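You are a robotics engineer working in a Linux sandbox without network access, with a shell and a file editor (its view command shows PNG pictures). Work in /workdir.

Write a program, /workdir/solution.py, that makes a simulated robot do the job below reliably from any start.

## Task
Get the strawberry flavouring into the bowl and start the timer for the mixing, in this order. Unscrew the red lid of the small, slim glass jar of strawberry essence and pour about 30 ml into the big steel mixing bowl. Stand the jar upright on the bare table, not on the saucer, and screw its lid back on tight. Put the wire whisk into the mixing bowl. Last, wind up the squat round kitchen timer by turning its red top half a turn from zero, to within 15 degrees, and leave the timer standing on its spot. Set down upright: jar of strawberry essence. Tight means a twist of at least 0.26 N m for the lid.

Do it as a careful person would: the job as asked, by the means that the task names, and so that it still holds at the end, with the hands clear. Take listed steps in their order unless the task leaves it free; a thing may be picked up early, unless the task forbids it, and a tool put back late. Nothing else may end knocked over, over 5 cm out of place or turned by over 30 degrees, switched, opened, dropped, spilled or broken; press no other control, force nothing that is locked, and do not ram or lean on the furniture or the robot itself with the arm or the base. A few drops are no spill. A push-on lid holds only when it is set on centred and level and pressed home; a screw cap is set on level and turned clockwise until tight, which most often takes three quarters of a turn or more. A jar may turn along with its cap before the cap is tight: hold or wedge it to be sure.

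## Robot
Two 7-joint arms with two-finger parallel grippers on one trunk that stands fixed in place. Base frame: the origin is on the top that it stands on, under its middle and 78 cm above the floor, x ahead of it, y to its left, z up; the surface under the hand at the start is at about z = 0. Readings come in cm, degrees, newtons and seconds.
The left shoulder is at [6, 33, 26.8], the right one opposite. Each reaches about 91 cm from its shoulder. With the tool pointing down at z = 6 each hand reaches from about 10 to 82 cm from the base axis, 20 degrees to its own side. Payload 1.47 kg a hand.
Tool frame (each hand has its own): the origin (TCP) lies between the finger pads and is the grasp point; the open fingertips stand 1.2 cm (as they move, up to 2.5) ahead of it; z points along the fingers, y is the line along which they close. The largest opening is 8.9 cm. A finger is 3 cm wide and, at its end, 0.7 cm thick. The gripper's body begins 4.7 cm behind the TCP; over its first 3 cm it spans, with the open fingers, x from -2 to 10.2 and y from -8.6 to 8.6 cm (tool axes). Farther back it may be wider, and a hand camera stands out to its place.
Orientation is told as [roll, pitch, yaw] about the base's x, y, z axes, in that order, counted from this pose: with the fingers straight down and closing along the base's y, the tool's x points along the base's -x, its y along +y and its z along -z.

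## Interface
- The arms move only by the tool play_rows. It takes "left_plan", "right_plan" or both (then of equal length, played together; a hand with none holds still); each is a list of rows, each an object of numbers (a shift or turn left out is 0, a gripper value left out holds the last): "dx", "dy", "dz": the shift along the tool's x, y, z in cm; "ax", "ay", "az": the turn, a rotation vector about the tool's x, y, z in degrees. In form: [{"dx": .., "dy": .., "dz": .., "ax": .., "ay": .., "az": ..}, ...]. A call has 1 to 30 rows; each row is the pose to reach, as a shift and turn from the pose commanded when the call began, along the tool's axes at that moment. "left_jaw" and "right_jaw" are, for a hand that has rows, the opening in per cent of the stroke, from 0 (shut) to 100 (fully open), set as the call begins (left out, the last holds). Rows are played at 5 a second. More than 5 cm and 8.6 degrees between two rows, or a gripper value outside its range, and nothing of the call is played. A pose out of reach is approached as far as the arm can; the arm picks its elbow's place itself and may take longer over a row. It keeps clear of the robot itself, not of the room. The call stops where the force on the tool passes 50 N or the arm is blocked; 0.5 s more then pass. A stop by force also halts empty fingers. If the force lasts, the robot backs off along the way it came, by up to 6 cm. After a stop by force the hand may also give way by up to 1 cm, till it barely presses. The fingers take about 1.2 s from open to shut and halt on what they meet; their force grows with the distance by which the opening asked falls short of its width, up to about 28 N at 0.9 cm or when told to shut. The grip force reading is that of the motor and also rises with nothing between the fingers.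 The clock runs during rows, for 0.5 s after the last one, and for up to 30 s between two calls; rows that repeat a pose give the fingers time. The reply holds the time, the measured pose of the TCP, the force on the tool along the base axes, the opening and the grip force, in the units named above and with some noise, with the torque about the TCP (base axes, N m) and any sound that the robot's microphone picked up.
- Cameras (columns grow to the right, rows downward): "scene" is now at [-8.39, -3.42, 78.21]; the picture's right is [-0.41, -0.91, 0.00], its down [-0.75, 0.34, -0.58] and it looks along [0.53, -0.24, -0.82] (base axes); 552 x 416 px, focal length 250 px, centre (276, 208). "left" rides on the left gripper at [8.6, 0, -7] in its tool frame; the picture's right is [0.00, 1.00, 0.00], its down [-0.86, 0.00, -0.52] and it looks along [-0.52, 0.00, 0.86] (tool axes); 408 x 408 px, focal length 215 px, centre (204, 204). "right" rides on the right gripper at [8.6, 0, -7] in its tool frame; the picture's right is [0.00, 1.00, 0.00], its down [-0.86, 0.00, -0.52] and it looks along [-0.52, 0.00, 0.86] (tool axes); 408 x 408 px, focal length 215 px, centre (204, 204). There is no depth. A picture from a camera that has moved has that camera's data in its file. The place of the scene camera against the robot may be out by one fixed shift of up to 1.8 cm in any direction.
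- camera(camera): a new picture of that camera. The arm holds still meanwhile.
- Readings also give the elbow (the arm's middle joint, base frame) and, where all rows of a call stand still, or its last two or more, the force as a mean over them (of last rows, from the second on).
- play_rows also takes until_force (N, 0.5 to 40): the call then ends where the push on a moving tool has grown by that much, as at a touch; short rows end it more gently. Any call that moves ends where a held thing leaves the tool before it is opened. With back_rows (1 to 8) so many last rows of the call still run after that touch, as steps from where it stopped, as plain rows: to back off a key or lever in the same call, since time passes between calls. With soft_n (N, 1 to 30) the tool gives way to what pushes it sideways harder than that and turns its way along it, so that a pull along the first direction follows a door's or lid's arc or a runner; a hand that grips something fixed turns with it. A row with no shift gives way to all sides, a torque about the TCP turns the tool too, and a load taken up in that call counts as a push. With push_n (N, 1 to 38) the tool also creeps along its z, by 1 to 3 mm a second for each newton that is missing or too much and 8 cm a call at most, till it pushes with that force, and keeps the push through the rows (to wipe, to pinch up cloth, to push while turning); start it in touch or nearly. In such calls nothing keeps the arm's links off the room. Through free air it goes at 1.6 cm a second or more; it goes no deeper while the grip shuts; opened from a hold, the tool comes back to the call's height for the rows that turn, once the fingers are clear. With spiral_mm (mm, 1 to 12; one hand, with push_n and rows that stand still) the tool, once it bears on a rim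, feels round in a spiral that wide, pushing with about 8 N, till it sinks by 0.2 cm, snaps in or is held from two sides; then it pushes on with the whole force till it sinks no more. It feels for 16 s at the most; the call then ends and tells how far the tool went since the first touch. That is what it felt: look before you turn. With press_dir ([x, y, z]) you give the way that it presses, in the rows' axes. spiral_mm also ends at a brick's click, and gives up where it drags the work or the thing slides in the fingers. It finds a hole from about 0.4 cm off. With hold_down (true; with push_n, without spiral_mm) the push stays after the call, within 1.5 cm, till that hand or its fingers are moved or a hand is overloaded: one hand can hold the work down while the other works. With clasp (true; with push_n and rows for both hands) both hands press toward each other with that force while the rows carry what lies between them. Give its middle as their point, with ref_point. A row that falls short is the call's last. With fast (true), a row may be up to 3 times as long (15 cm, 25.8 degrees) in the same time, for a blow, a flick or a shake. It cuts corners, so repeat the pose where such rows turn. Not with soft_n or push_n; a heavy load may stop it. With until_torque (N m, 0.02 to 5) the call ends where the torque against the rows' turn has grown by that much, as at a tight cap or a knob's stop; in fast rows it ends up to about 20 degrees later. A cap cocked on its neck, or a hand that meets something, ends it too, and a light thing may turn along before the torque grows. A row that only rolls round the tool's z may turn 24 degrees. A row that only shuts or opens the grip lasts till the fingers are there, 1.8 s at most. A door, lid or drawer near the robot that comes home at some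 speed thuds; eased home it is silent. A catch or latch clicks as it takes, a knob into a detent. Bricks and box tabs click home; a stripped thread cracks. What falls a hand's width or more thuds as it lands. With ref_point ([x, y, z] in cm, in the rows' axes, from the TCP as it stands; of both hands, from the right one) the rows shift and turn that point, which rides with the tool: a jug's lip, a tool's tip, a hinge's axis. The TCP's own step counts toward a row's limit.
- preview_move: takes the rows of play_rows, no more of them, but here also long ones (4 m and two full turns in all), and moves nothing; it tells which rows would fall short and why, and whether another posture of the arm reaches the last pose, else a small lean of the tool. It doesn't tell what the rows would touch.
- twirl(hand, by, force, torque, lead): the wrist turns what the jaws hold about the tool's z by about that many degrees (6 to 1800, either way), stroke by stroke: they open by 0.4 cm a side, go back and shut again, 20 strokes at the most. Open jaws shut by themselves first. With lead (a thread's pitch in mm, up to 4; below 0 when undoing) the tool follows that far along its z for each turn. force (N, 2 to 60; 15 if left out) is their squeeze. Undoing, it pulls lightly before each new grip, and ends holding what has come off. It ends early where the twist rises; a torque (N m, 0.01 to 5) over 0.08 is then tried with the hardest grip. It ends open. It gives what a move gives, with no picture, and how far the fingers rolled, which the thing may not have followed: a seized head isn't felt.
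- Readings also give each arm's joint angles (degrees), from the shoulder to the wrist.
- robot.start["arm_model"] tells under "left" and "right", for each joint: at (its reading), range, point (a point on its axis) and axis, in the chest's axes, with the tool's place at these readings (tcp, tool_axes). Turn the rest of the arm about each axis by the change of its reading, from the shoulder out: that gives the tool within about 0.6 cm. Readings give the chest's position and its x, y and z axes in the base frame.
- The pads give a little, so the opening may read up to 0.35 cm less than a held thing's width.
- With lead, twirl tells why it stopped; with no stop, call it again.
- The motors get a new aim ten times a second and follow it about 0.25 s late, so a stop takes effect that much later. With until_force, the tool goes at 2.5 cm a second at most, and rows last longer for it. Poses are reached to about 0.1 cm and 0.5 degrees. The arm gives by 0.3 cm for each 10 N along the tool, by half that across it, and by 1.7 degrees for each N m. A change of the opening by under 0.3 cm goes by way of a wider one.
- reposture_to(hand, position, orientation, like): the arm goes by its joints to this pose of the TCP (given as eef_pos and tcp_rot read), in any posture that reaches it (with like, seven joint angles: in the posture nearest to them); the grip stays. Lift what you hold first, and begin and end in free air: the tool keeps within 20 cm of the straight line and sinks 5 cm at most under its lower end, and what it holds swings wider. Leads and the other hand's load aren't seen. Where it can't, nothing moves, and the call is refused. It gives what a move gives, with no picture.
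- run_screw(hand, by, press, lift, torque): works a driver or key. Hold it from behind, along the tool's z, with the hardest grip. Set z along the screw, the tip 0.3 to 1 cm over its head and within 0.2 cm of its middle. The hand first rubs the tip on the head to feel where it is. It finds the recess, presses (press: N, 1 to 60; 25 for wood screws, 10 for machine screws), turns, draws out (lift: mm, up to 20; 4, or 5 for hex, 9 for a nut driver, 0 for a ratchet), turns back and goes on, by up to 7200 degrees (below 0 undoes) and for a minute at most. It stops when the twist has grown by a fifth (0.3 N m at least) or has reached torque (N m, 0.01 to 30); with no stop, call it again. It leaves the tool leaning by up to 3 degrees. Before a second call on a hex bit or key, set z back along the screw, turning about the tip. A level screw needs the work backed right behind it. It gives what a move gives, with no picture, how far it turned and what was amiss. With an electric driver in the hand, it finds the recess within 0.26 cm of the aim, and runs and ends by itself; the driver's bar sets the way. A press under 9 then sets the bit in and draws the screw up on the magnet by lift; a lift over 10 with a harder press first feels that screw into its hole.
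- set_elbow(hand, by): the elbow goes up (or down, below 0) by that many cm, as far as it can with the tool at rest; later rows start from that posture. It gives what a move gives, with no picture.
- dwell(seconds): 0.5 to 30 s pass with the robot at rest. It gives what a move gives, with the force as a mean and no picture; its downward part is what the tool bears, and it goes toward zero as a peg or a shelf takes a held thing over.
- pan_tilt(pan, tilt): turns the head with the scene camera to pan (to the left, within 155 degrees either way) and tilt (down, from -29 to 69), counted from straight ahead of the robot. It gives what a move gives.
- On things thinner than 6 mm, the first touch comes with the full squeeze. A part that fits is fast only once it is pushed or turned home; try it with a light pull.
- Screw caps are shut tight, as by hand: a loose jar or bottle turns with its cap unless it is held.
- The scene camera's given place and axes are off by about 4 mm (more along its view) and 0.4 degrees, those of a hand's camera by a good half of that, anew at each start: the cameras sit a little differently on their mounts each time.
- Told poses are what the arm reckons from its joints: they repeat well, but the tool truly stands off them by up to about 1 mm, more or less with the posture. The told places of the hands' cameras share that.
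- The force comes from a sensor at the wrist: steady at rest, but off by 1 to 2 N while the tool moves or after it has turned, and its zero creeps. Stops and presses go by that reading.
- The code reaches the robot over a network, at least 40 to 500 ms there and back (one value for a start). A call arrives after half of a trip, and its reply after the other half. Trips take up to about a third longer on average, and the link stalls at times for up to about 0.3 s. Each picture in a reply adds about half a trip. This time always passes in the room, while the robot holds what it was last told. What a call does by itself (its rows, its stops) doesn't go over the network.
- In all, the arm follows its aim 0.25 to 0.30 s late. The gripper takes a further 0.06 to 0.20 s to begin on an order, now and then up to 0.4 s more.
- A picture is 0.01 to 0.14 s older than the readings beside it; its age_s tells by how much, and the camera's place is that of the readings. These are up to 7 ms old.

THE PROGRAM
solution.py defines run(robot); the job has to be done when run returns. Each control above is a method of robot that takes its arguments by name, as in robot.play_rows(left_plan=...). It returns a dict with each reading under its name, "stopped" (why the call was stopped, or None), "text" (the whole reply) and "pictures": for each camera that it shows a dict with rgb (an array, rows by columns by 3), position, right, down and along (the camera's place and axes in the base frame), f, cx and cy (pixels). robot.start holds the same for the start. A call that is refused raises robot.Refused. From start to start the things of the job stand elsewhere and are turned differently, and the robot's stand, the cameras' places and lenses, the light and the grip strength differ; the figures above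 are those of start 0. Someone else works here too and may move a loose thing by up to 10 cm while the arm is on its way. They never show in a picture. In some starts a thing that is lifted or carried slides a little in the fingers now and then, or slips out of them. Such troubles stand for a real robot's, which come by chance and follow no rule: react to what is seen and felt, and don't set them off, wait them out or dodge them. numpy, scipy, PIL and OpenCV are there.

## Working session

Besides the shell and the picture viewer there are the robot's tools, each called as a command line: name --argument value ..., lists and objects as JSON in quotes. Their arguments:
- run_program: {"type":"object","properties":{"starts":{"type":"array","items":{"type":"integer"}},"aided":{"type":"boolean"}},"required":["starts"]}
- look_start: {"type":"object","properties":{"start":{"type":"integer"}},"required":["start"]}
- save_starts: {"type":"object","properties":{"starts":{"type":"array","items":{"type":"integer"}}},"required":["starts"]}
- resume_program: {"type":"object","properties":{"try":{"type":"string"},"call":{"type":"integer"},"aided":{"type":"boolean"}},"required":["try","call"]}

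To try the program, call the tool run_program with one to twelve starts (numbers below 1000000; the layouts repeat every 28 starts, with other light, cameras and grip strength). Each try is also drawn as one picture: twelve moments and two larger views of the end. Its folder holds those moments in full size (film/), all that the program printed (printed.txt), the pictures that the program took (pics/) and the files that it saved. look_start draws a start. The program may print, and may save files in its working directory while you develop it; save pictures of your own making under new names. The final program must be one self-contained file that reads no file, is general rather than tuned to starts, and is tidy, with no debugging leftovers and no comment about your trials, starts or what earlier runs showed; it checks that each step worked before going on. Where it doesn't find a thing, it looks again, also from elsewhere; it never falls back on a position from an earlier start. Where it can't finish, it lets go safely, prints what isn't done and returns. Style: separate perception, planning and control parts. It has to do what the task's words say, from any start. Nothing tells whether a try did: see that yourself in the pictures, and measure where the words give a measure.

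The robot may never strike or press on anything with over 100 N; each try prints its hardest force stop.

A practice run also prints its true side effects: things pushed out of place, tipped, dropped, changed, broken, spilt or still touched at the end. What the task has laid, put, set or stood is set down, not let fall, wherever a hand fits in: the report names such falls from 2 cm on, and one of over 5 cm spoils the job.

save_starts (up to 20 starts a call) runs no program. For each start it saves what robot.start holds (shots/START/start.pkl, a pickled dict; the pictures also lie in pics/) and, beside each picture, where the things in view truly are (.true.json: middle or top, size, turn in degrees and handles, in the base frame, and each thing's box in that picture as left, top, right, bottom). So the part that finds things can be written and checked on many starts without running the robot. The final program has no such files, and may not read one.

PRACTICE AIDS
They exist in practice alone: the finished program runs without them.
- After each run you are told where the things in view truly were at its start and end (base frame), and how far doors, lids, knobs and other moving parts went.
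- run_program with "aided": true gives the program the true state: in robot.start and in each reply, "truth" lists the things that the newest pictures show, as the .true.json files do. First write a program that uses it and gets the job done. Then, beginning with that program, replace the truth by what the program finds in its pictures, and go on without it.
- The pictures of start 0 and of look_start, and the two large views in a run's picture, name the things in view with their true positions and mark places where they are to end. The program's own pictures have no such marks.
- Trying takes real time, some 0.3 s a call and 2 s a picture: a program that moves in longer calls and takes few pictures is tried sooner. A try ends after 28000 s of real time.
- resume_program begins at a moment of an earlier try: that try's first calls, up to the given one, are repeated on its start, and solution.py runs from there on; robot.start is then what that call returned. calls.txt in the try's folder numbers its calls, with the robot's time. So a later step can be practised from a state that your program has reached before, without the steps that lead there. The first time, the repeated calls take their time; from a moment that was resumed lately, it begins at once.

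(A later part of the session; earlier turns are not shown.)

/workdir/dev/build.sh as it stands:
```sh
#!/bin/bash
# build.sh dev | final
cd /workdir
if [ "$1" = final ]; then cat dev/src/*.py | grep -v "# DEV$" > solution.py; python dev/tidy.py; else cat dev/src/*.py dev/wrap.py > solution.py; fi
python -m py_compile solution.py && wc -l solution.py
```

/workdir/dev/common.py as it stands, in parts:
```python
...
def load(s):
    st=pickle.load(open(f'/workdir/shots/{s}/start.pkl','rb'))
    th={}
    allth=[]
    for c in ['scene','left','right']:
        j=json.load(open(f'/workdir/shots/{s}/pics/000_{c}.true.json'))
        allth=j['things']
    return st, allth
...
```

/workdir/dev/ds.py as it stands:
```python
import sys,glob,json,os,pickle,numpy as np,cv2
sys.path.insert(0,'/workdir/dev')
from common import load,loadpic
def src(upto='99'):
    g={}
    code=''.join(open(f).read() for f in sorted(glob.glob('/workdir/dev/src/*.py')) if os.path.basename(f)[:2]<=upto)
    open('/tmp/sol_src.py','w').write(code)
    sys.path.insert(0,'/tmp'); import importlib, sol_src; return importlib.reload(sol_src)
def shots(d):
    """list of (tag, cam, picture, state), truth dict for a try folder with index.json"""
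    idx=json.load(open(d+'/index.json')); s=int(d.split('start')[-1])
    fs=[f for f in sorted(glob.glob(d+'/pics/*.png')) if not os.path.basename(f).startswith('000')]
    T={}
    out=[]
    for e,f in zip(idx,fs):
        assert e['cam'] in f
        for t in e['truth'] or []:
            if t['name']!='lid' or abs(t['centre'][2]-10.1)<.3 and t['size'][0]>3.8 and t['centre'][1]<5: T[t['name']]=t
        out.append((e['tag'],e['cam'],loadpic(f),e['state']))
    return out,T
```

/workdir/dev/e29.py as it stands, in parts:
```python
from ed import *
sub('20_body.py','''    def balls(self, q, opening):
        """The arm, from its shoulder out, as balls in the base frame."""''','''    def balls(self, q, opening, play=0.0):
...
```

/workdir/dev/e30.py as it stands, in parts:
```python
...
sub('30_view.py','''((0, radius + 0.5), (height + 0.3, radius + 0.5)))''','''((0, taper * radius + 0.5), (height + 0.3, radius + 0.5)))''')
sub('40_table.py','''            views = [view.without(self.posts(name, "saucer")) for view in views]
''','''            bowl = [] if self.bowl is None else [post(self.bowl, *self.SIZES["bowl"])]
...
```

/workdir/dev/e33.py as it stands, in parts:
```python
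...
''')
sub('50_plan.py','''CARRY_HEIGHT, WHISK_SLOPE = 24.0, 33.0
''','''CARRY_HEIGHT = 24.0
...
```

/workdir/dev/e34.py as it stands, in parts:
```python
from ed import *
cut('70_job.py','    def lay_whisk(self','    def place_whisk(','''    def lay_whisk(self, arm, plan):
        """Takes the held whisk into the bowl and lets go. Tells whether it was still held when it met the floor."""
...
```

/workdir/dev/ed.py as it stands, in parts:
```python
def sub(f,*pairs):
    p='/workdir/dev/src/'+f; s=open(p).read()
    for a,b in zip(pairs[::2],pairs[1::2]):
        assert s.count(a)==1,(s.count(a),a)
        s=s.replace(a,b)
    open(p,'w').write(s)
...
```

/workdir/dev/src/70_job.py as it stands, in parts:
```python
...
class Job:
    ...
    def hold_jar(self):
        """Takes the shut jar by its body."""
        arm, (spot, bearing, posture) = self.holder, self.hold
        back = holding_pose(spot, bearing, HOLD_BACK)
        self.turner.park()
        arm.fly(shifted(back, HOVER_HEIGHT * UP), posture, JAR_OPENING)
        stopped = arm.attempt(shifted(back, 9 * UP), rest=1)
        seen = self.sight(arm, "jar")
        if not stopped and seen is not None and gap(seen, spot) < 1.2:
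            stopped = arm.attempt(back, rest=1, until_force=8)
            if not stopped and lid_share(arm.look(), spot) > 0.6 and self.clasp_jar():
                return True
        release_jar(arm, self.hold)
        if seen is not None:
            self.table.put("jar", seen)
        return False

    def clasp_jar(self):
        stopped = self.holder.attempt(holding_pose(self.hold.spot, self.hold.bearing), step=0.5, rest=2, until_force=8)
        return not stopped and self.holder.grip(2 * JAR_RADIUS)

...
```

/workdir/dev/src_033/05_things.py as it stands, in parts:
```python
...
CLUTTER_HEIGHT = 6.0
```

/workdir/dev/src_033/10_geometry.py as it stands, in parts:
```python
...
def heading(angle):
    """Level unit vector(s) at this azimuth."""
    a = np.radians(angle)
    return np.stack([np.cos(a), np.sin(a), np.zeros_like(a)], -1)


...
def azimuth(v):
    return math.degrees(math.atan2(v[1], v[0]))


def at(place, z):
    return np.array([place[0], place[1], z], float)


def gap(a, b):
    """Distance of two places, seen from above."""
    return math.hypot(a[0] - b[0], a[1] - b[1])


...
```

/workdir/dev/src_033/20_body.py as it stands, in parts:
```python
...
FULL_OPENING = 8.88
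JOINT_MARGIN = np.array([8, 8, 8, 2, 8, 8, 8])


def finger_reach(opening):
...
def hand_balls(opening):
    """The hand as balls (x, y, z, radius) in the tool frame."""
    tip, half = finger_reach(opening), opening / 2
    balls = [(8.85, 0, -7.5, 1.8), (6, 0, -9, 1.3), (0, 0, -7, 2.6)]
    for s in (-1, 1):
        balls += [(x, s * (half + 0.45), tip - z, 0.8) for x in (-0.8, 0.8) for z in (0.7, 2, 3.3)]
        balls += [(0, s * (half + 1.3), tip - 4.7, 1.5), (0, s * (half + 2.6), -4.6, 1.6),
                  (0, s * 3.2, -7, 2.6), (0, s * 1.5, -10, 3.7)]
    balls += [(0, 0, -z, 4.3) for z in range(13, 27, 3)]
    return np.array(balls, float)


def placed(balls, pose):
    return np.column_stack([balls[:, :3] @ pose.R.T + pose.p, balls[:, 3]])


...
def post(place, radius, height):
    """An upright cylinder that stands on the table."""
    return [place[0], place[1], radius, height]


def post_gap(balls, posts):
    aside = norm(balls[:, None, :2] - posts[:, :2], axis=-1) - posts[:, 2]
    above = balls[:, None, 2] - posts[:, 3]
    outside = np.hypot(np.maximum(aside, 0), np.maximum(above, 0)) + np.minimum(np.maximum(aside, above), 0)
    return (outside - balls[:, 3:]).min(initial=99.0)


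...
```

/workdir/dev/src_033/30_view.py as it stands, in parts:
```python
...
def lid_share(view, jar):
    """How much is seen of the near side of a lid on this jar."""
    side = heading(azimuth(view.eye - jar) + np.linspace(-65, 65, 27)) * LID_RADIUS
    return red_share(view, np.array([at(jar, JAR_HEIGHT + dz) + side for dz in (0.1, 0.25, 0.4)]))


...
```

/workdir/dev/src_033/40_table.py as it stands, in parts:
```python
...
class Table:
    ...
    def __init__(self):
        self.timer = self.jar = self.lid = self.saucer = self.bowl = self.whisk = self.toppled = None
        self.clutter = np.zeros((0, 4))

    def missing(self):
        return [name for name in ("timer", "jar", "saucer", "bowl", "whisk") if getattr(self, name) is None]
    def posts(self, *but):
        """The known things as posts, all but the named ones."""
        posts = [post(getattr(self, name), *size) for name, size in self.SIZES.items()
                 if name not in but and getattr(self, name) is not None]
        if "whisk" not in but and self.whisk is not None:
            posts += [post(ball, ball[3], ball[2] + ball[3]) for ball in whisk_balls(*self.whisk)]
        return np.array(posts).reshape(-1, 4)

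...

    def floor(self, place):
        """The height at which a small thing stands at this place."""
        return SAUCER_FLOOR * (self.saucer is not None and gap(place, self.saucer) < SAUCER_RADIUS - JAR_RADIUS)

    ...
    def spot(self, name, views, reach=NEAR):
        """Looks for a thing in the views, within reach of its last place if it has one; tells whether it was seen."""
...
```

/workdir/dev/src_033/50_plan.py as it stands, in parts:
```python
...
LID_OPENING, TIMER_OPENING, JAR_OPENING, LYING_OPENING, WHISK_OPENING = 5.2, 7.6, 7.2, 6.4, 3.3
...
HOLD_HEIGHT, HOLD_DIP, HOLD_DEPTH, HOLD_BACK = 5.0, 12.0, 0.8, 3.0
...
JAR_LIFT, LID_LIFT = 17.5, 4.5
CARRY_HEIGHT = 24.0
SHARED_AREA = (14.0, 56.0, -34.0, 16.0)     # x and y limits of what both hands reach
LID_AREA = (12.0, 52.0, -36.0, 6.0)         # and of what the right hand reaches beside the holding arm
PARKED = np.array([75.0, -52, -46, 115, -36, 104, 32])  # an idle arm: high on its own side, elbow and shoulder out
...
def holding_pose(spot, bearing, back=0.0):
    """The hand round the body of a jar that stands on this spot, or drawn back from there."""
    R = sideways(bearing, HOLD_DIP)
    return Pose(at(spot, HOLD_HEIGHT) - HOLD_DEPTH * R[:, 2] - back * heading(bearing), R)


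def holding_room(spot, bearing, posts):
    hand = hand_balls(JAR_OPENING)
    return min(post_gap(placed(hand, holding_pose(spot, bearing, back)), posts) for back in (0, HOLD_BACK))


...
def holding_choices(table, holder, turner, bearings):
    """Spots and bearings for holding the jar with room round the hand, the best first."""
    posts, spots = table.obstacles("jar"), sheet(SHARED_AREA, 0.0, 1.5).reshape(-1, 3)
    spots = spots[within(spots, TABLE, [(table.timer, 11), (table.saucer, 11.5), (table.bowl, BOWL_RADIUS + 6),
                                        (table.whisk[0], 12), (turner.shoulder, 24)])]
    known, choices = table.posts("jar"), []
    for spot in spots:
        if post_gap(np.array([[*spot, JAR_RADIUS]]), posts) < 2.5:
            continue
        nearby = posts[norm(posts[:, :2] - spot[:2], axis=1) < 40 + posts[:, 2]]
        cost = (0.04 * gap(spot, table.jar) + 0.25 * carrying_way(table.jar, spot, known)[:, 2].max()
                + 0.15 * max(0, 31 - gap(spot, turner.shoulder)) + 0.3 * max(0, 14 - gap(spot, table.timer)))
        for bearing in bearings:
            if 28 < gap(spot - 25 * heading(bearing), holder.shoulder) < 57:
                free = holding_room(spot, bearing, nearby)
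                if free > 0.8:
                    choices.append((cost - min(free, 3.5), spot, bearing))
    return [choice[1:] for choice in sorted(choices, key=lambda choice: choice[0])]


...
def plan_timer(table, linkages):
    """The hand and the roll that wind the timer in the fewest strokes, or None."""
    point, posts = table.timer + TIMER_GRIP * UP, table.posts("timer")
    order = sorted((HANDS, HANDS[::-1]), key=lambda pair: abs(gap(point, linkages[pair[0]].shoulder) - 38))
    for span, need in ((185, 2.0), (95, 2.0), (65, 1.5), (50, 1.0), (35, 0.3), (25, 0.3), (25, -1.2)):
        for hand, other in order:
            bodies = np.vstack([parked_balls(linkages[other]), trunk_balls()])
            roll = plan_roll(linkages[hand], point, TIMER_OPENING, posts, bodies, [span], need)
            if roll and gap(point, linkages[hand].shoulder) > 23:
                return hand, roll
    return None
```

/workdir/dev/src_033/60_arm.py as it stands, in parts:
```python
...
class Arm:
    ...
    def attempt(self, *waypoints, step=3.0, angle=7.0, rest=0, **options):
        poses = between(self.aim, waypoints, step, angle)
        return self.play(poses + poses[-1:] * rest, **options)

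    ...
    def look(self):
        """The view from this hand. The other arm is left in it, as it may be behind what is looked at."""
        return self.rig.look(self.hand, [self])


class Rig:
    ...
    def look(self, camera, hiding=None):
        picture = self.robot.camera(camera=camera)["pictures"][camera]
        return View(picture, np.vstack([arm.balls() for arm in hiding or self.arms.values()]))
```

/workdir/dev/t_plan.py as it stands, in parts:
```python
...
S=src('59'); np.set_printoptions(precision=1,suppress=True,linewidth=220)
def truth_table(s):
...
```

View /tmp/m.png

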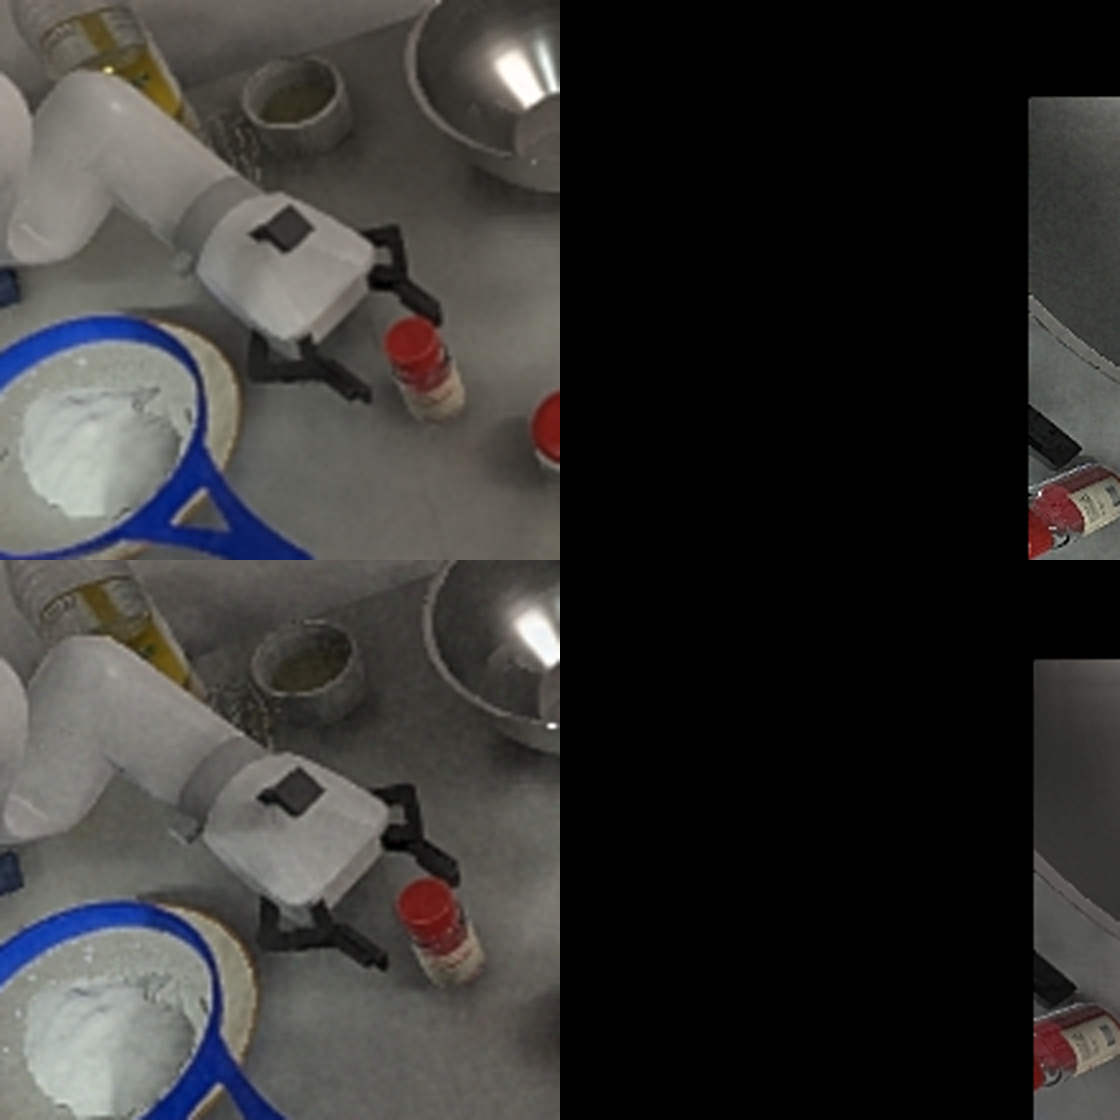

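```bash
cd /workdir; for s in 170 171 176 178; do echo == $s; sed -n '/c-timer/,$p' runs/032_start$s/log.txt | grep -v "^    T\|pic" | sed -E 's/ q\[.*//' | cut -c1-150 | tail -13 | head -10; done; cat dev/t_plan.py
```

```text
== 170
== 171
== 176
== 178
import sys,time; sys.path.insert(0,'/workdir/dev')
from ds import *
S=src('59'); np.set_printoptions(precision=1,suppress=True,linewidth=220)
def truth_table(s):
    st,th=load(s); T={}
    for c in ['scene','left','right']:
        for t in json.load(open(f'/workdir/shots/{s}/pics/000_{c}.true.json'))['things']:
            if t['name']!='lid': T[t['name']]=t
    tb=S.Table(); c=lambda n:np.array(T[n]['centre'])
    tb.put('saucer',c('jar of strawberry essence')); tb.put('jar',tb.saucer); tb.put('bowl',c('steel mixing bowl')); tb.put('timer',c('dial'))
    wc=c('whisk'); tb.whisk=S.at(wc-[8,.2,0],1.4),S.tilted(0,-S.WHISK_PITCH)
    sv=wc+[-13.8,15.2,0]; tip=wc+[-33,3,0]
    tb.clutter=np.array([S.post(sv,11.5,6)]+[S.post(p,r,6) for p,r in zip(np.linspace(sv,tip,12),np.linspace(6,2.5,12))]+[S.post(wc+[12,-7,0],5,6),S.post(tb.jar+[10,-15,0],8,6)])
    return st,tb,np.array([S.post(wc+[15.5,5.8,0],3.8,27.7)])
def check(s,tb,st,bottle):
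    L={h:S.Linkage(st,h) for h in S.HANDS}; t0=time.time(); S.LOG.clear()
    out=[s,'jar',tb.jar[:2],'tm',tb.timer[:2],'bowl',tb.bowl[:2]]
    for a,b in (('right','left'),('left','right')):
        r=S.plan_lid_roll(tb,'jar',L[a],S.parked_balls(L[b]))
        if r and S.gap(tb.jar,L[a].shoulder)>21: out+=['mover',a[0]]; break
    else: out+=['NO MOVER']
    h=S.plan_hold(tb,L['left'],L['right']); t1=time.time()
    if h is None: return out+['NO HOLD']
    out+=['S',h.spot[:2],h.bearing,'room %.1f'%S.holding_room(h.spot,h.bearing,tb.obstacles('jar')),'carry %.1f'%S.carrying_way(tb.jar,h.spot,tb.posts('jar'))[:,2].max()]
    tb.put('jar',h.spot); pose=S.holding_pose(h.spot,h.bearing); q=L['left'].solve(pose,h.posture); lb=L['left'].balls(q,4.3)
    out+=['park %.1f'%S.ball_gap(lb,S.parked_balls(L['right']))]
    roll=S.plan_lid_roll(tb,'jar',L['right'],lb); out+=['roll %.0f'%(roll.first-roll.last)]
    st_=S.Pose(tb.jar+(S.LID_GRIP+S.LID_LIFT)*S.UP,S.downward(roll.first)); r=S.plan_lid_spot(tb,L['right'],st_,L['right'].solve(st_,roll.posture),lb); out+=['lid',('saucer' if tb.floor(r[-1].p) else r[-1].p[:2]) if r else 'NONE']
    if r:
        tb.put('lid',r[-1].p); r2=S.plan_lid_roll(tb,'lid',L['right'],lb); y=np.clip(roll.first,r2.last,r2.first); y2=np.clip(y,roll.last,roll.first)
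        way=S.sweeping(S.at(tb.lid,16.05),y,S.at(tb.jar,16.05),y2); q0=np.array(r2.posture); q0[6]+=L['right'].sense*(y-r2.first)
        tr=L['right'].follow(S.between(way[0],way,3,7),L['right'].solve(way[0],q0)); out+=['span %.0f back %s'%(r2.first-r2.last, tr and '%.1f'%min(S.ball_gap(L['right'].balls(x,4),np.vstack([lb,S.trunk_balls()])) for x in tr))]
    w=S.watching_pose(L['right'],tb.bowl); ps=L['right'].postures(w)
    if not ps: return out+['NO WATCH']
    wb=L['right'].balls(ps[0],8.88); out+=['wgap %.1f'%S.ball_gap(wb,lb)]
    up=S.shifted(pose,S.JAR_LIFT*S.UP); qu=L['left'].solve(up,q); b=S.plan_pour(tb,L['left'],up,qu,wb); out+=['pour',b]
    if b is not None:
        tr=L['left'].follow(S.between(up,S.pouring_poses(tb.bowl,b,(0,35,70,87)),6,15),qu); bodies=np.vstack([L['left'].balls(x,4.3) for x in [q,qu]+tr[::2]])
        out+=['bottle %.1f w %.1f'%(S.post_gap(bodies,bottle),S.ball_gap(bodies,wb))]
    tb.lid=None
    t2=time.time(); w=S.plan_whisk(tb,L); t3=time.time(); out+=['whisk',w and (w.hand[0],w.dip,round(w.bearing)),S.LOG[-1][12:]]
    if w: tb.whisk=S.whisk_in_bowl(tb.bowl,w.bearing)
    t=S.plan_timer(tb,L); out+=['timer',t and (t[0][0],round(t[1].first-t[1].last)),S.LOG[-1].split()[-1],np.diff([t0,t1,t2,t3,time.time()]).round()]
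    return out
if __name__=='__main__':
  for s in map(int,sys.argv[1:]):
    st,tb,bottle=truth_table(s); print(*check(s,tb,st,bottle),flush=True)
```

```bash
cd /workdir; for s in 170 171 176 178; do echo == $s; grep -v "^    T\|pic" runs/032_start$s/log.txt | sed -E 's/ q\[.*//' | cut -c1-150 | tail -13 | head -10; done; export OMP_NUM_THREADS=1; (time python dev/t_plan.py $(seq 0 13) > /tmp/plan_a1.txt) 2>&1 | grep real & (python dev/t_plan.py $(seq 14 27) > /tmp/plan_a2.txt); wait
```

```text
== 170
191 402.6 play  R [29.15,-8.01,5.99] [-0.1,0.0,-37.9] w7.59 g0.1 F[0.07,0.16,0.1] M[-0.03,0.04,-0.01]
192 404.7 play {'right_jaw': 0.0} R [29.15,-8.02,6.01] [-0.1,0.0,-37.9] w6.15 g27.4 F[0.03,-0.04,0.25] M[0.01,0.0,0.0]
193 406.0 play  R [29.2,-7.98,6.01] [-0.1,0.0,-37.9] w6.15 g26.7 F[-2.29,-2.54,9.64] M[-0.1,0.08,-0.01]
194 407.3 play  R [29.2,-7.97,6.01] [-0.1,0.0,-37.9] w6.15 g27.2 F[-1.14,-3.48,11.64] M[-0.13,0.1,0.0]
195 408.6 play  R [29.2,-7.97,6.01] [0.0,0.0,-37.9] w6.15 g26.9 F[-0.06,-1.63,10.57] M[-0.13,0.14,0.0]
196 409.9 play  R [29.21,-7.97,6.0] [0.0,0.0,-37.8] w6.15 g27.5 F[-1.82,0.63,12.19] M[-0.18,0.18,0.0]
197 415.9 play  R [29.23,-7.96,6.0] [-0.1,0.1,139.5] w6.15 g27.6 F[-1.7,-0.78,12.57] M[-0.07,0.01,0.02]
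198 416.8 play  R [29.1,-7.97,5.98] [0.0,0.1,139.4] w6.15 g28.3 F[-0.5,-0.4,0.7] M[0.02,-0.14,0.0]
  . wound 182.70
199 418.1 play {'right_jaw': 85.59} R [29.1,-7.97,5.98] [0.0,0.1,139.5] w7.59 g0.0 F[-1.06,-0.64,0.39] M[0.05,-0.14,0.0]
== 171
207 470.6 play  L [18.21,-3.96,6.04] [-0.2,0.0,157.7] w7.62 g0.0 F[0.04,0.13,0.09] M[-0.03,0.0,-0.01]
208 472.8 play {'left_jaw': 0.0} L [18.21,-3.96,6.05] [-0.2,0.0,157.7] w6.14 g27.2 F[-0.03,0.17,0.27] M[-0.02,0.0,0.0]
209 474.2 play  L [18.23,-4.04,6.06] [-0.2,0.0,157.7] w6.14 g27.7 F[-1.12,3.23,9.31] M[0.12,0.07,-0.01]
210 475.7 play  L [18.23,-4.05,6.06] [-0.2,0.0,157.7] w6.14 g27.1 F[-0.74,2.82,10.91] M[0.15,0.08,-0.01]
211 477.2 play  L [18.23,-4.05,6.06] [-0.2,0.1,157.7] w6.14 g27.3 F[-1.63,1.9,12.47] M[0.2,0.11,-0.01]
212 478.6 play  L [18.23,-4.05,6.06] [-0.2,0.1,157.7] w6.14 g27.4 F[0.08,0.94,11.59] M[0.2,0.07,-0.01]
213 484.9 play  L [18.17,-4.0,6.04] [-0.2,-0.2,-24.8] w6.14 g27.2 F[-1.07,8.16,7.87] M[-0.75,0.22,0.0]
214 485.9 play  L [18.29,-3.95,6.07] [-0.2,-0.1,-24.8] w6.14 g26.8 F[0.3,6.1,-4.1] M[-0.91,0.19,-0.01]
  . wound 182.50
215 487.3 play {'left_jaw': 85.59} L [18.3,-3.95,6.07] [-0.2,-0.1,-24.7] w7.62 g0.0 F[0.99,6.26,-5.03] M[-0.91,0.18,-0.01]
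== 176
206 389.2 play  L [27.31,1.48,5.93] [0.2,-0.2,-146.3] w7.6 g0.0 F[0.01,-0.11,0.08] M[0.01,0.01,0.0]
207 391.1 play {'left_jaw': 0.0} L [27.3,1.5,5.95] [0.1,-0.2,-146.3] w6.15 g27.0 F[0.02,-0.03,0.33] M[-0.01,-0.02,0.01]
208 392.3 play  L [27.32,1.46,5.95] [0.1,-0.2,-146.3] w6.15 g27.0 F[-2.35,3.44,9.91] M[0.11,0.05,0.01]
209 393.4 play  L [27.32,1.45,5.95] [0.1,-0.2,-146.3] w6.15 g26.9 F[-1.5,3.36,11.33] M[0.18,0.1,0.01]
210 394.6 play  L [27.32,1.46,5.95] [0.1,-0.2,-146.3] w6.15 g27.7 F[-0.83,0.45,9.83] M[0.18,0.12,0.0]
211 395.8 play  L [27.33,1.45,5.95] [0.1,-0.2,-146.3] w6.15 g27.7 F[-1.4,1.29,12.28] M[0.23,0.14,0.01]
212 401.8 play  L [27.58,1.25,6.01] [-0.5,0.2,31.2] w6.15 g27.2 F[1.56,-1.17,12.71] M[-0.02,0.1,-0.02]
213 402.6 play  L [27.35,1.53,5.98] [-0.1,0.2,31.2] w6.15 g27.6 F[-0.3,0.4,2.1] M[-0.09,-0.08,-0.02]
  . wound 182.50
214 403.8 play {'left_jaw': 85.59} L [27.34,1.53,5.98] [-0.1,0.2,31.1] w7.6 g0.0 F[-0.62,0.4,1.5] M[-0.06,-0.07,-0.03]
== 178
202 418.6 play  R [35.71,-2.82,6.06] [0.2,0.0,0.8] w7.63 g0.1 F[-0.05,-0.05,-0.05] M[0.01,-0.04,0.0]
203 420.5 play {'right_jaw': 0.0} R [35.72,-2.81,6.08] [0.2,0.0,0.8] w6.12 g27.5 F[-0.1,-0.02,0.09] M[-0.01,-0.03,0.0]
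204 421.7 play  R [35.76,-2.77,6.08] [0.2,0.0,0.8] w6.12 g27.8 F[-2.7,-2.47,8.91] M[-0.1,0.07,0.0]
205 422.9 play  R [35.76,-2.77,6.08] [0.2,0.0,0.7] w6.12 g27.5 F[-2.2,-3.63,12.45] M[-0.14,0.11,0.0]
206 424.1 play  R [35.77,-2.76,6.06] [0.2,-0.1,0.7] w6.12 g27.4 F[-0.84,-1.69,11.58] M[-0.14,0.14,0.0]
207 425.3 play  R [35.77,-2.77,6.06] [0.3,-0.1,0.7] w6.12 g27.4 F[0.31,0.19,10.48] M[-0.17,0.11,0.0]
208 431.3 play  R [35.75,-2.77,6.07] [-0.2,0.5,178.5] w6.12 g27.4 F[-0.89,-1.65,7.47] M[-0.17,-0.17,0.02]
209 432.2 play  R [35.77,-2.75,6.07] [-0.1,0.3,178.4] w6.12 g27.7 F[-0.6,-2.5,-1.5] M[0.01,-0.37,-0.01]
  . wound 182.40
210 433.4 play {'right_jaw': 85.59} R [35.73,-2.79,6.01] [-0.2,0.0,178.4] w7.63 g0.1 F[-1.01,-1.38,-3.05] M[0.23,-0.16,0.0]
real	0m51.638s
```

```bash
cd /workdir/dev; cp -r src src_035; python - <<'E'
from ed import *
sub('20_body.py','''    balls += [(0, 0, -z, 4.3) for z in range(13, 27, 3)]
''','''    balls += [(0, 0, -z, 4.3) for z in range(13, 27, 3)] + [(-3, 0, -z, 3.2) for z in (12, 15)]
''')
sub('50_plan.py','((185, 2.0), (95, 2.0),','((95, 2.0),')
sub('50_plan.py','"""The hand and the roll that wind the timer in the fewest strokes, or None."""','"""The hand and the roll for winding the timer, or None. A stroke of over a quarter turn would drag its base."""')
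sub('70_job.py','''            stopped = arm.attempt(back, rest=1, until_force=8)
            if not stopped and lid_share(arm.look(), spot) > 0.6 and self.clasp_jar():
                return True
''','''            if arm.attempt(back, rest=1, until_force=8):
                self.table.felt(back.p - 12 * back.R[:, 2])
            elif lid_share(arm.look(), spot) > 0.6 and self.clasp_jar():
                return True
''')
sub('40_table.py','''    def floor(self, place):
''','''    def felt(self, place):
        """Takes note of something that a hand has met at this place."""
        self.clutter = np.vstack([self.clutter, post(place, 2.0, CLUTTER_HEIGHT)])

    def floor(self, place):
''')
E
cd ..; export OMP_NUM_THREADS=1; (python dev/t_plan.py $(seq 0 13) > /tmp/plan_b1.txt) & (python dev/t_plan.py $(seq 14 27) > /tmp/plan_b2.txt); wait; f() { cat $@ | sed -E 's/jar \[[^]]*\] tm \[[^]]*\] bowl \[[^]]*\] //; s/ \[[ 0-9.]*\]$//; s/ +/ /g; s/whisk \(([^)]*)\).* timer/whisk \1 timer/; s/ carry.* roll/ roll/; s/ span.* pour/ pour/' ; }; f /tmp/plan_a1.txt /tmp/plan_a2.txt > /tmp/a.txt; f /tmp/plan_b1.txt /tmp/plan_b2.txt > /tmp/b.txt; diff <(sed 's/ timer.*//' /tmp/a.txt) <(sed 's/ timer.*//' /tmp/b.txt) | grep '^[<>]' | sort -k2,2n -s; paste <(sed 's/ .*timer//' /tmp/a.txt) <(sed 's/.* timer//' /tmp/b.txt) | tr '\n\t' '; '
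```

```text
< 12 mover r S [29. 2.] -170 room 1.3 roll 65 lid saucer pour -70 bottle 7.8 w 18.1 whisk 'r', 75, -12
> 12 mover r NO HOLD
< 13 mover r S [ 45.5 -11.5] -120 room 2.7 roll 45 lid saucer pour -80 bottle 13.0 w 19.8 whisk 'r', 55, 11
> 13 mover r S [ 48.5 -13. ] -110 room 1.7 roll 65 lid saucer pour -80 bottle 13.0 w 20.0 whisk 'r', 55, 11
0 ('l', 95) 2.42  ('l', 95) 2.42;1 ('l', 95) 3.24  ('l', 95) 3.24;2 ('r', 185) 3.95  ('r', 95) 3.95;3 ('l', 185) 3.83  ('l', 95) 3.83;4 ('l', 185) 2.08  ('l', 95) 2.20;5 ('r', 65) 2.47  ('r', 65) 2.47;6 ('l', 185) 3.87  ('l', 95) 4.70;7 ('l', 95) 2.75  ('l', 95) 2.75;8 ('l', 185) 3.04  ('l', 95) 3.58;9 ('l', 50) 2.23  ('l', 50) 2.23;10 ('r', 185) 3.66  ('r', 95) 4.11;11 ('r', 185) 8.30  ('r', 95) 8.88;12 ('l', 185) 2.18 12 mover r NO HOLD;13 ('r', 185) 9.59  ('r', 95) 12.95;14 ('r', 95) 3.18  ('r', 95) 3.18;15 ('l', 95) 2.90  ('l', 95) 2.90;16 ('r', 65) 2.43  ('r', 65) 2.43;17 ('r', 185) 4.88  ('r', 95) 6.57;18 ('r', 185) 3.00  ('r', 95) 3.49;19 ('l', 35) 0.37  ('l', 25) 0.01;20 ('l', 185) 9.87  ('l', 95) 9.87;21 ('l', 185) 7.89  ('l', 95) 8.42;22 ('l', 185) 4.01  ('l', 95) 4.70;23 ('r', 185) 3.33  ('r', 95) 3.49;24 ('r', 65) 3.58  ('r', 65) 3.58;25 ('l', 95) 2.48  ('l', 95) 2.48;26 ('r', 185) 2.67  ('r', 95) 3.12;27 ('r', 185) 3.09  ('r', 95) 3.78;
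```

```bash
cd /workdir/dev; rm -rf src; cp -r src_035 src; export OMP_NUM_THREADS=1; cat > t_keel.py <<'E'
import sys,glob,json,re; sys.path.insert(0,'/workdir/dev')
from t_plan import *
keel=np.array([(-3,0,-z,3.2) for z in (12,15)],float)
def kroom(spot,b,posts): return min(S.post_gap(S.placed(keel,S.holding_pose(spot,b,back)),posts) for back in (0,S.HOLD_BACK))
rows=[]
for d in sorted(glob.glob('/workdir/runs/02[35-9]_start*')+glob.glob('/workdir/runs/03[235]_start*')):
    s=int(d.split('start')[1]); st,tb,_=truth_table(s%28)
    for f in sorted(glob.glob(d+'/pics/*_left.json')):
        c=json.load(open(f))
        if 23.5<c['position'][2]<24.6 and -0.75<c['along'][2]<-0.62:
            b=round(S.azimuth(c['along'])/10)*10; P=S.holding_pose(np.zeros(3),b,S.HOLD_BACK); spot=S.at(np.array(c['position'])-(P.p+P.R@np.array([8.6,0,-7])),0)
            rows.append((round(kroom(spot,b,tb.posts('jar')),2),round(S.holding_room(spot,b,tb.posts('jar')),2),d[-12:],s%28,spot[:2].round(1).tolist(),b))
for r in sorted(rows)[:16]: print(*r)
print(len(rows))
E
python t_keel.py
```

```text
-1.21 0.81 035_start208 12 [35.0, -0.9] -150
-1.09 0.93 029_start152 12 [33.5, -1.0] -150
-1.08 0.93 033_start180 12 [33.5, -1.0] -150
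-0.95 0.87 033_start183 15 [41.1, -8.4] -120
-0.6 0.87 026_start127 15 [35.0, -3.9] -150
-0.13 1.53 033_start180 12 [27.5, 2.0] -170
0.68 1.6 035_start208 12 [29.1, 0.5] -170
0.72 1.62 029_start152 12 [29.1, 0.5] -170
2.04 1.55 032_start176 8 [35.0, -10.0] -120
2.2 2.74 025_start124 12 [24.5, 1.9] 180
2.21 1.71 028_start155 15 [33.5, -14.5] -120
3.29 1.88 028_start148 8 [35.0, -11.4] -120
3.29 2.7 026_start125 13 [45.4, -11.4] -120
3.32 2.42 028_start151 11 [38.0, -13.0] -110
3.44 2.86 028_start153 13 [46.9, -12.9] -110
3.44 2.86 033_start181 13 [46.9, -12.9] -110
109
```

```bash
cd /workdir/dev; python - <<'E'
from ed import *
sub('20_body.py','''JOINT_MARGIN = np.array([8, 8, 8, 2, 8, 8, 8])
''','''JOINT_MARGIN = np.array([8, 8, 8, 2, 8, 8, 8])
KEEL = np.array([(-3.0, 0.0, -z, 3.2) for z in (12, 15)])       # balls with ample room for the wrist's underside
''')
sub('50_plan.py','((185, 2.0), (95, 2.0),','((95, 2.0),')
sub('50_plan.py','"""The hand and the roll that wind the timer in the fewest strokes, or None."""','"""The hand and the roll for winding the timer, or None. A stroke of over a quarter turn would drag its base."""')
sub('50_plan.py','''def holding_room(spot, bearing, posts):
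    hand = hand_balls(JAR_OPENING)
    return min(post_gap(placed(hand, holding_pose(spot, bearing, back)), posts) for back in (0, HOLD_BACK))
''','''def holding_room(spot, bearing, posts, balls=hand_balls(JAR_OPENING)):
    return min(post_gap(placed(balls, holding_pose(spot, bearing, back)), posts) for back in (0, HOLD_BACK))
''')
sub('50_plan.py','''            if 28 < gap(spot - 25 * heading(bearing), holder.shoulder) < 57:
                free = holding_room(spot, bearing, nearby)
                if free > 0.8:
                    choices.append((cost - min(free, 3.5), spot, bearing))
''','''            blocked = any(bearing == hold.bearing and gap(spot, hold.spot) < 3.5 for hold in table.blocked)
            if not blocked and 28 < gap(spot - 25 * heading(bearing), holder.shoulder) < 57:
                free = holding_room(spot, bearing, nearby)
                if free > 0.8:
                    under = holding_room(spot, bearing, nearby, KEEL)
                    choices.append((cost - min(free, 3.5) - 3 * min(under, 0.5), spot, bearing))
''')
sub('70_job.py','''            stopped = arm.attempt(back, rest=1, until_force=8)
            if not stopped and lid_share(arm.look(), spot) > 0.6 and self.clasp_jar():
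                return True
''','''            if arm.attempt(back, rest=1, until_force=8):
                self.table.blocked.append(self.hold)
            elif lid_share(arm.look(), spot) > 0.6 and self.clasp_jar():
                return True
''')
sub('40_table.py','''        self.clutter = np.zeros((0, 4))
''','''        self.clutter = np.zeros((0, 4))
        self.blocked = []       # ways to hold the jar in which the hand met something
''')
E
cd ..; export OMP_NUM_THREADS=1; (python dev/t_plan.py $(seq 0 13) > /tmp/plan_b1.txt) & (python dev/t_plan.py $(seq 14 27) > /tmp/plan_b2.txt); wait; f() { cat $@ | sed -E 's/jar \[[^]]*\] tm \[[^]]*\] bowl \[[^]]*\] //; s/ \[[ 0-9.]*\]$//; s/ +/ /g; s/whisk \(([^)]*)\).* timer/whisk \1 timer/; s/ carry.* roll/ roll/; s/ span.* pour/ pour/' ; }; f /tmp/plan_b1.txt /tmp/plan_b2.txt > /tmp/b.txt; diff <(sed 's/ timer.*//' /tmp/a.txt) <(sed 's/ timer.*//' /tmp/b.txt) | grep '^[<>]' | sort -k2,2n -s; sed 's/ .*timer//' /tmp/b.txt | tr '\n\t' '; '; cat dev/margins.py | head -40
```

```text
< 12 mover r S [29. 2.] -170 room 1.3 roll 65 lid saucer pour -70 bottle 7.8 w 18.1 whisk 'r', 75, -12
> 12 mover r S [30.5 0.5] -170 room 1.2 roll 65 lid saucer pour -70 bottle 7.1 w 18.1 whisk 'r', 75, -12
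0 ('l', 95) 2.42;1 ('l', 95) 3.24;2 ('r', 95) 3.95;3 ('l', 95) 3.83;4 ('l', 95) 2.20;5 ('r', 65) 2.47;6 ('l', 95) 4.70;7 ('l', 95) 2.75;8 ('l', 95) 3.58;9 ('l', 50) 2.23;10 ('r', 95) 4.11;11 ('r', 95) 8.88;12 ('l', 95) 3.62;13 ('r', 95) 11.95;14 ('r', 95) 3.18;15 ('l', 95) 2.90;16 ('r', 65) 2.43;17 ('r', 95) 6.57;18 ('r', 95) 3.49;19 ('l', 35) 0.37;20 ('l', 95) 9.87;21 ('l', 95) 8.42;22 ('l', 95) 4.70;23 ('r', 95) 3.49;24 ('r', 65) 3.58;25 ('l', 95) 2.48;26 ('r', 95) 3.12;27 ('r', 95) 3.78;import sys,re,glob,numpy as np
from collections import defaultdict
np.set_printoptions(precision=2,suppress=True,linewidth=200)
D=defaultdict(list); vec=lambda s:np.array(s.split(),float)
for d in sorted(sum([glob.glob(f'/workdir/runs/{r}_start*') for r in sys.argv[1:]],[])):
    L=open(d+'/log.txt').read().split('\n'); name=None; spot=None; cam=None; step=''
    for i,l in enumerate(L):
        if ' pic ' in l[:10]: cam=l.split()[-1]
        if not l.startswith('  . '): continue
        l=l[4:]; V=[vec(x) for x in re.findall(r'\[([-0-9.e ]+)\]',l)]; rest=re.sub(r'\[[^\]]*\]','',l).split()
        if l.startswith('STEP'): step=rest[1]
        if l.startswith('centred'): name=rest[1]; D['bias '+name].append(np.linalg.norm(V[1]))
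        if l.startswith('residual'): D['res '+name].append(float(rest[1]))
        if l.startswith('hold '): spot=V[0]; k=0
        if l.startswith('fit top'):
            kind='timer' if 5<V[0][2]<7 else ('lid' if V[0][2]<4 else 'jar')
            D['radius '+kind].append(float(rest[2])); D['median '+kind].append(float(rest[3])); D['good '+kind].append(float(rest[4]))
            if cam=='left' and step=='unscrew' and spot is not None and k<2: D[f'hold gap {k}'].append(np.linalg.norm((V[0]-spot)[:2])); k+=1
        if l.startswith('neck'): D['neck'].append(float(rest[1]))
        if l.startswith('rim'): D['rim '+rest[1]+' '+step].append(float(rest[2])); D['rim2nd '+rest[1]].append(float(rest[3]))
        if l.startswith('red top') and step=='find': D['red '+rest[2]].append(float(rest[3]))
        if l.startswith('whisk fit'): D['whisk fit'].append(float(rest[3]))
        if l.startswith('whisk ['): D['whisk'].append(float(rest[2]))
        if l.startswith('pull'): D['pull free' if float(rest[2])>-2.5 else 'pull fast'].append(float(rest[2]))
for k in sorted(D):
    v=np.sort(D[k]); print('%-22s n=%3d'%(k,len(v)),v[:3],'%.2f'%np.median(v),v[-3:])
```

```bash
cd /workdir/dev; python - <<'E'
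from ed import *
sub('50_plan.py','def holding_room(spot, bearing, posts, balls=hand_balls(JAR_OPENING)):','def holding_room(spot, bearing, posts, balls=HOLDING_HAND):')
sub('50_plan.py','''CARRY_HEIGHT = 24.0
''','''CARRY_HEIGHT = 24.0
HOLDING_HAND = hand_balls(JAR_OPENING)
''')
E
cd ..; dev/build.sh final; dev/build.sh dev
```

```text
1830 solution.py
1908 solution.py
```

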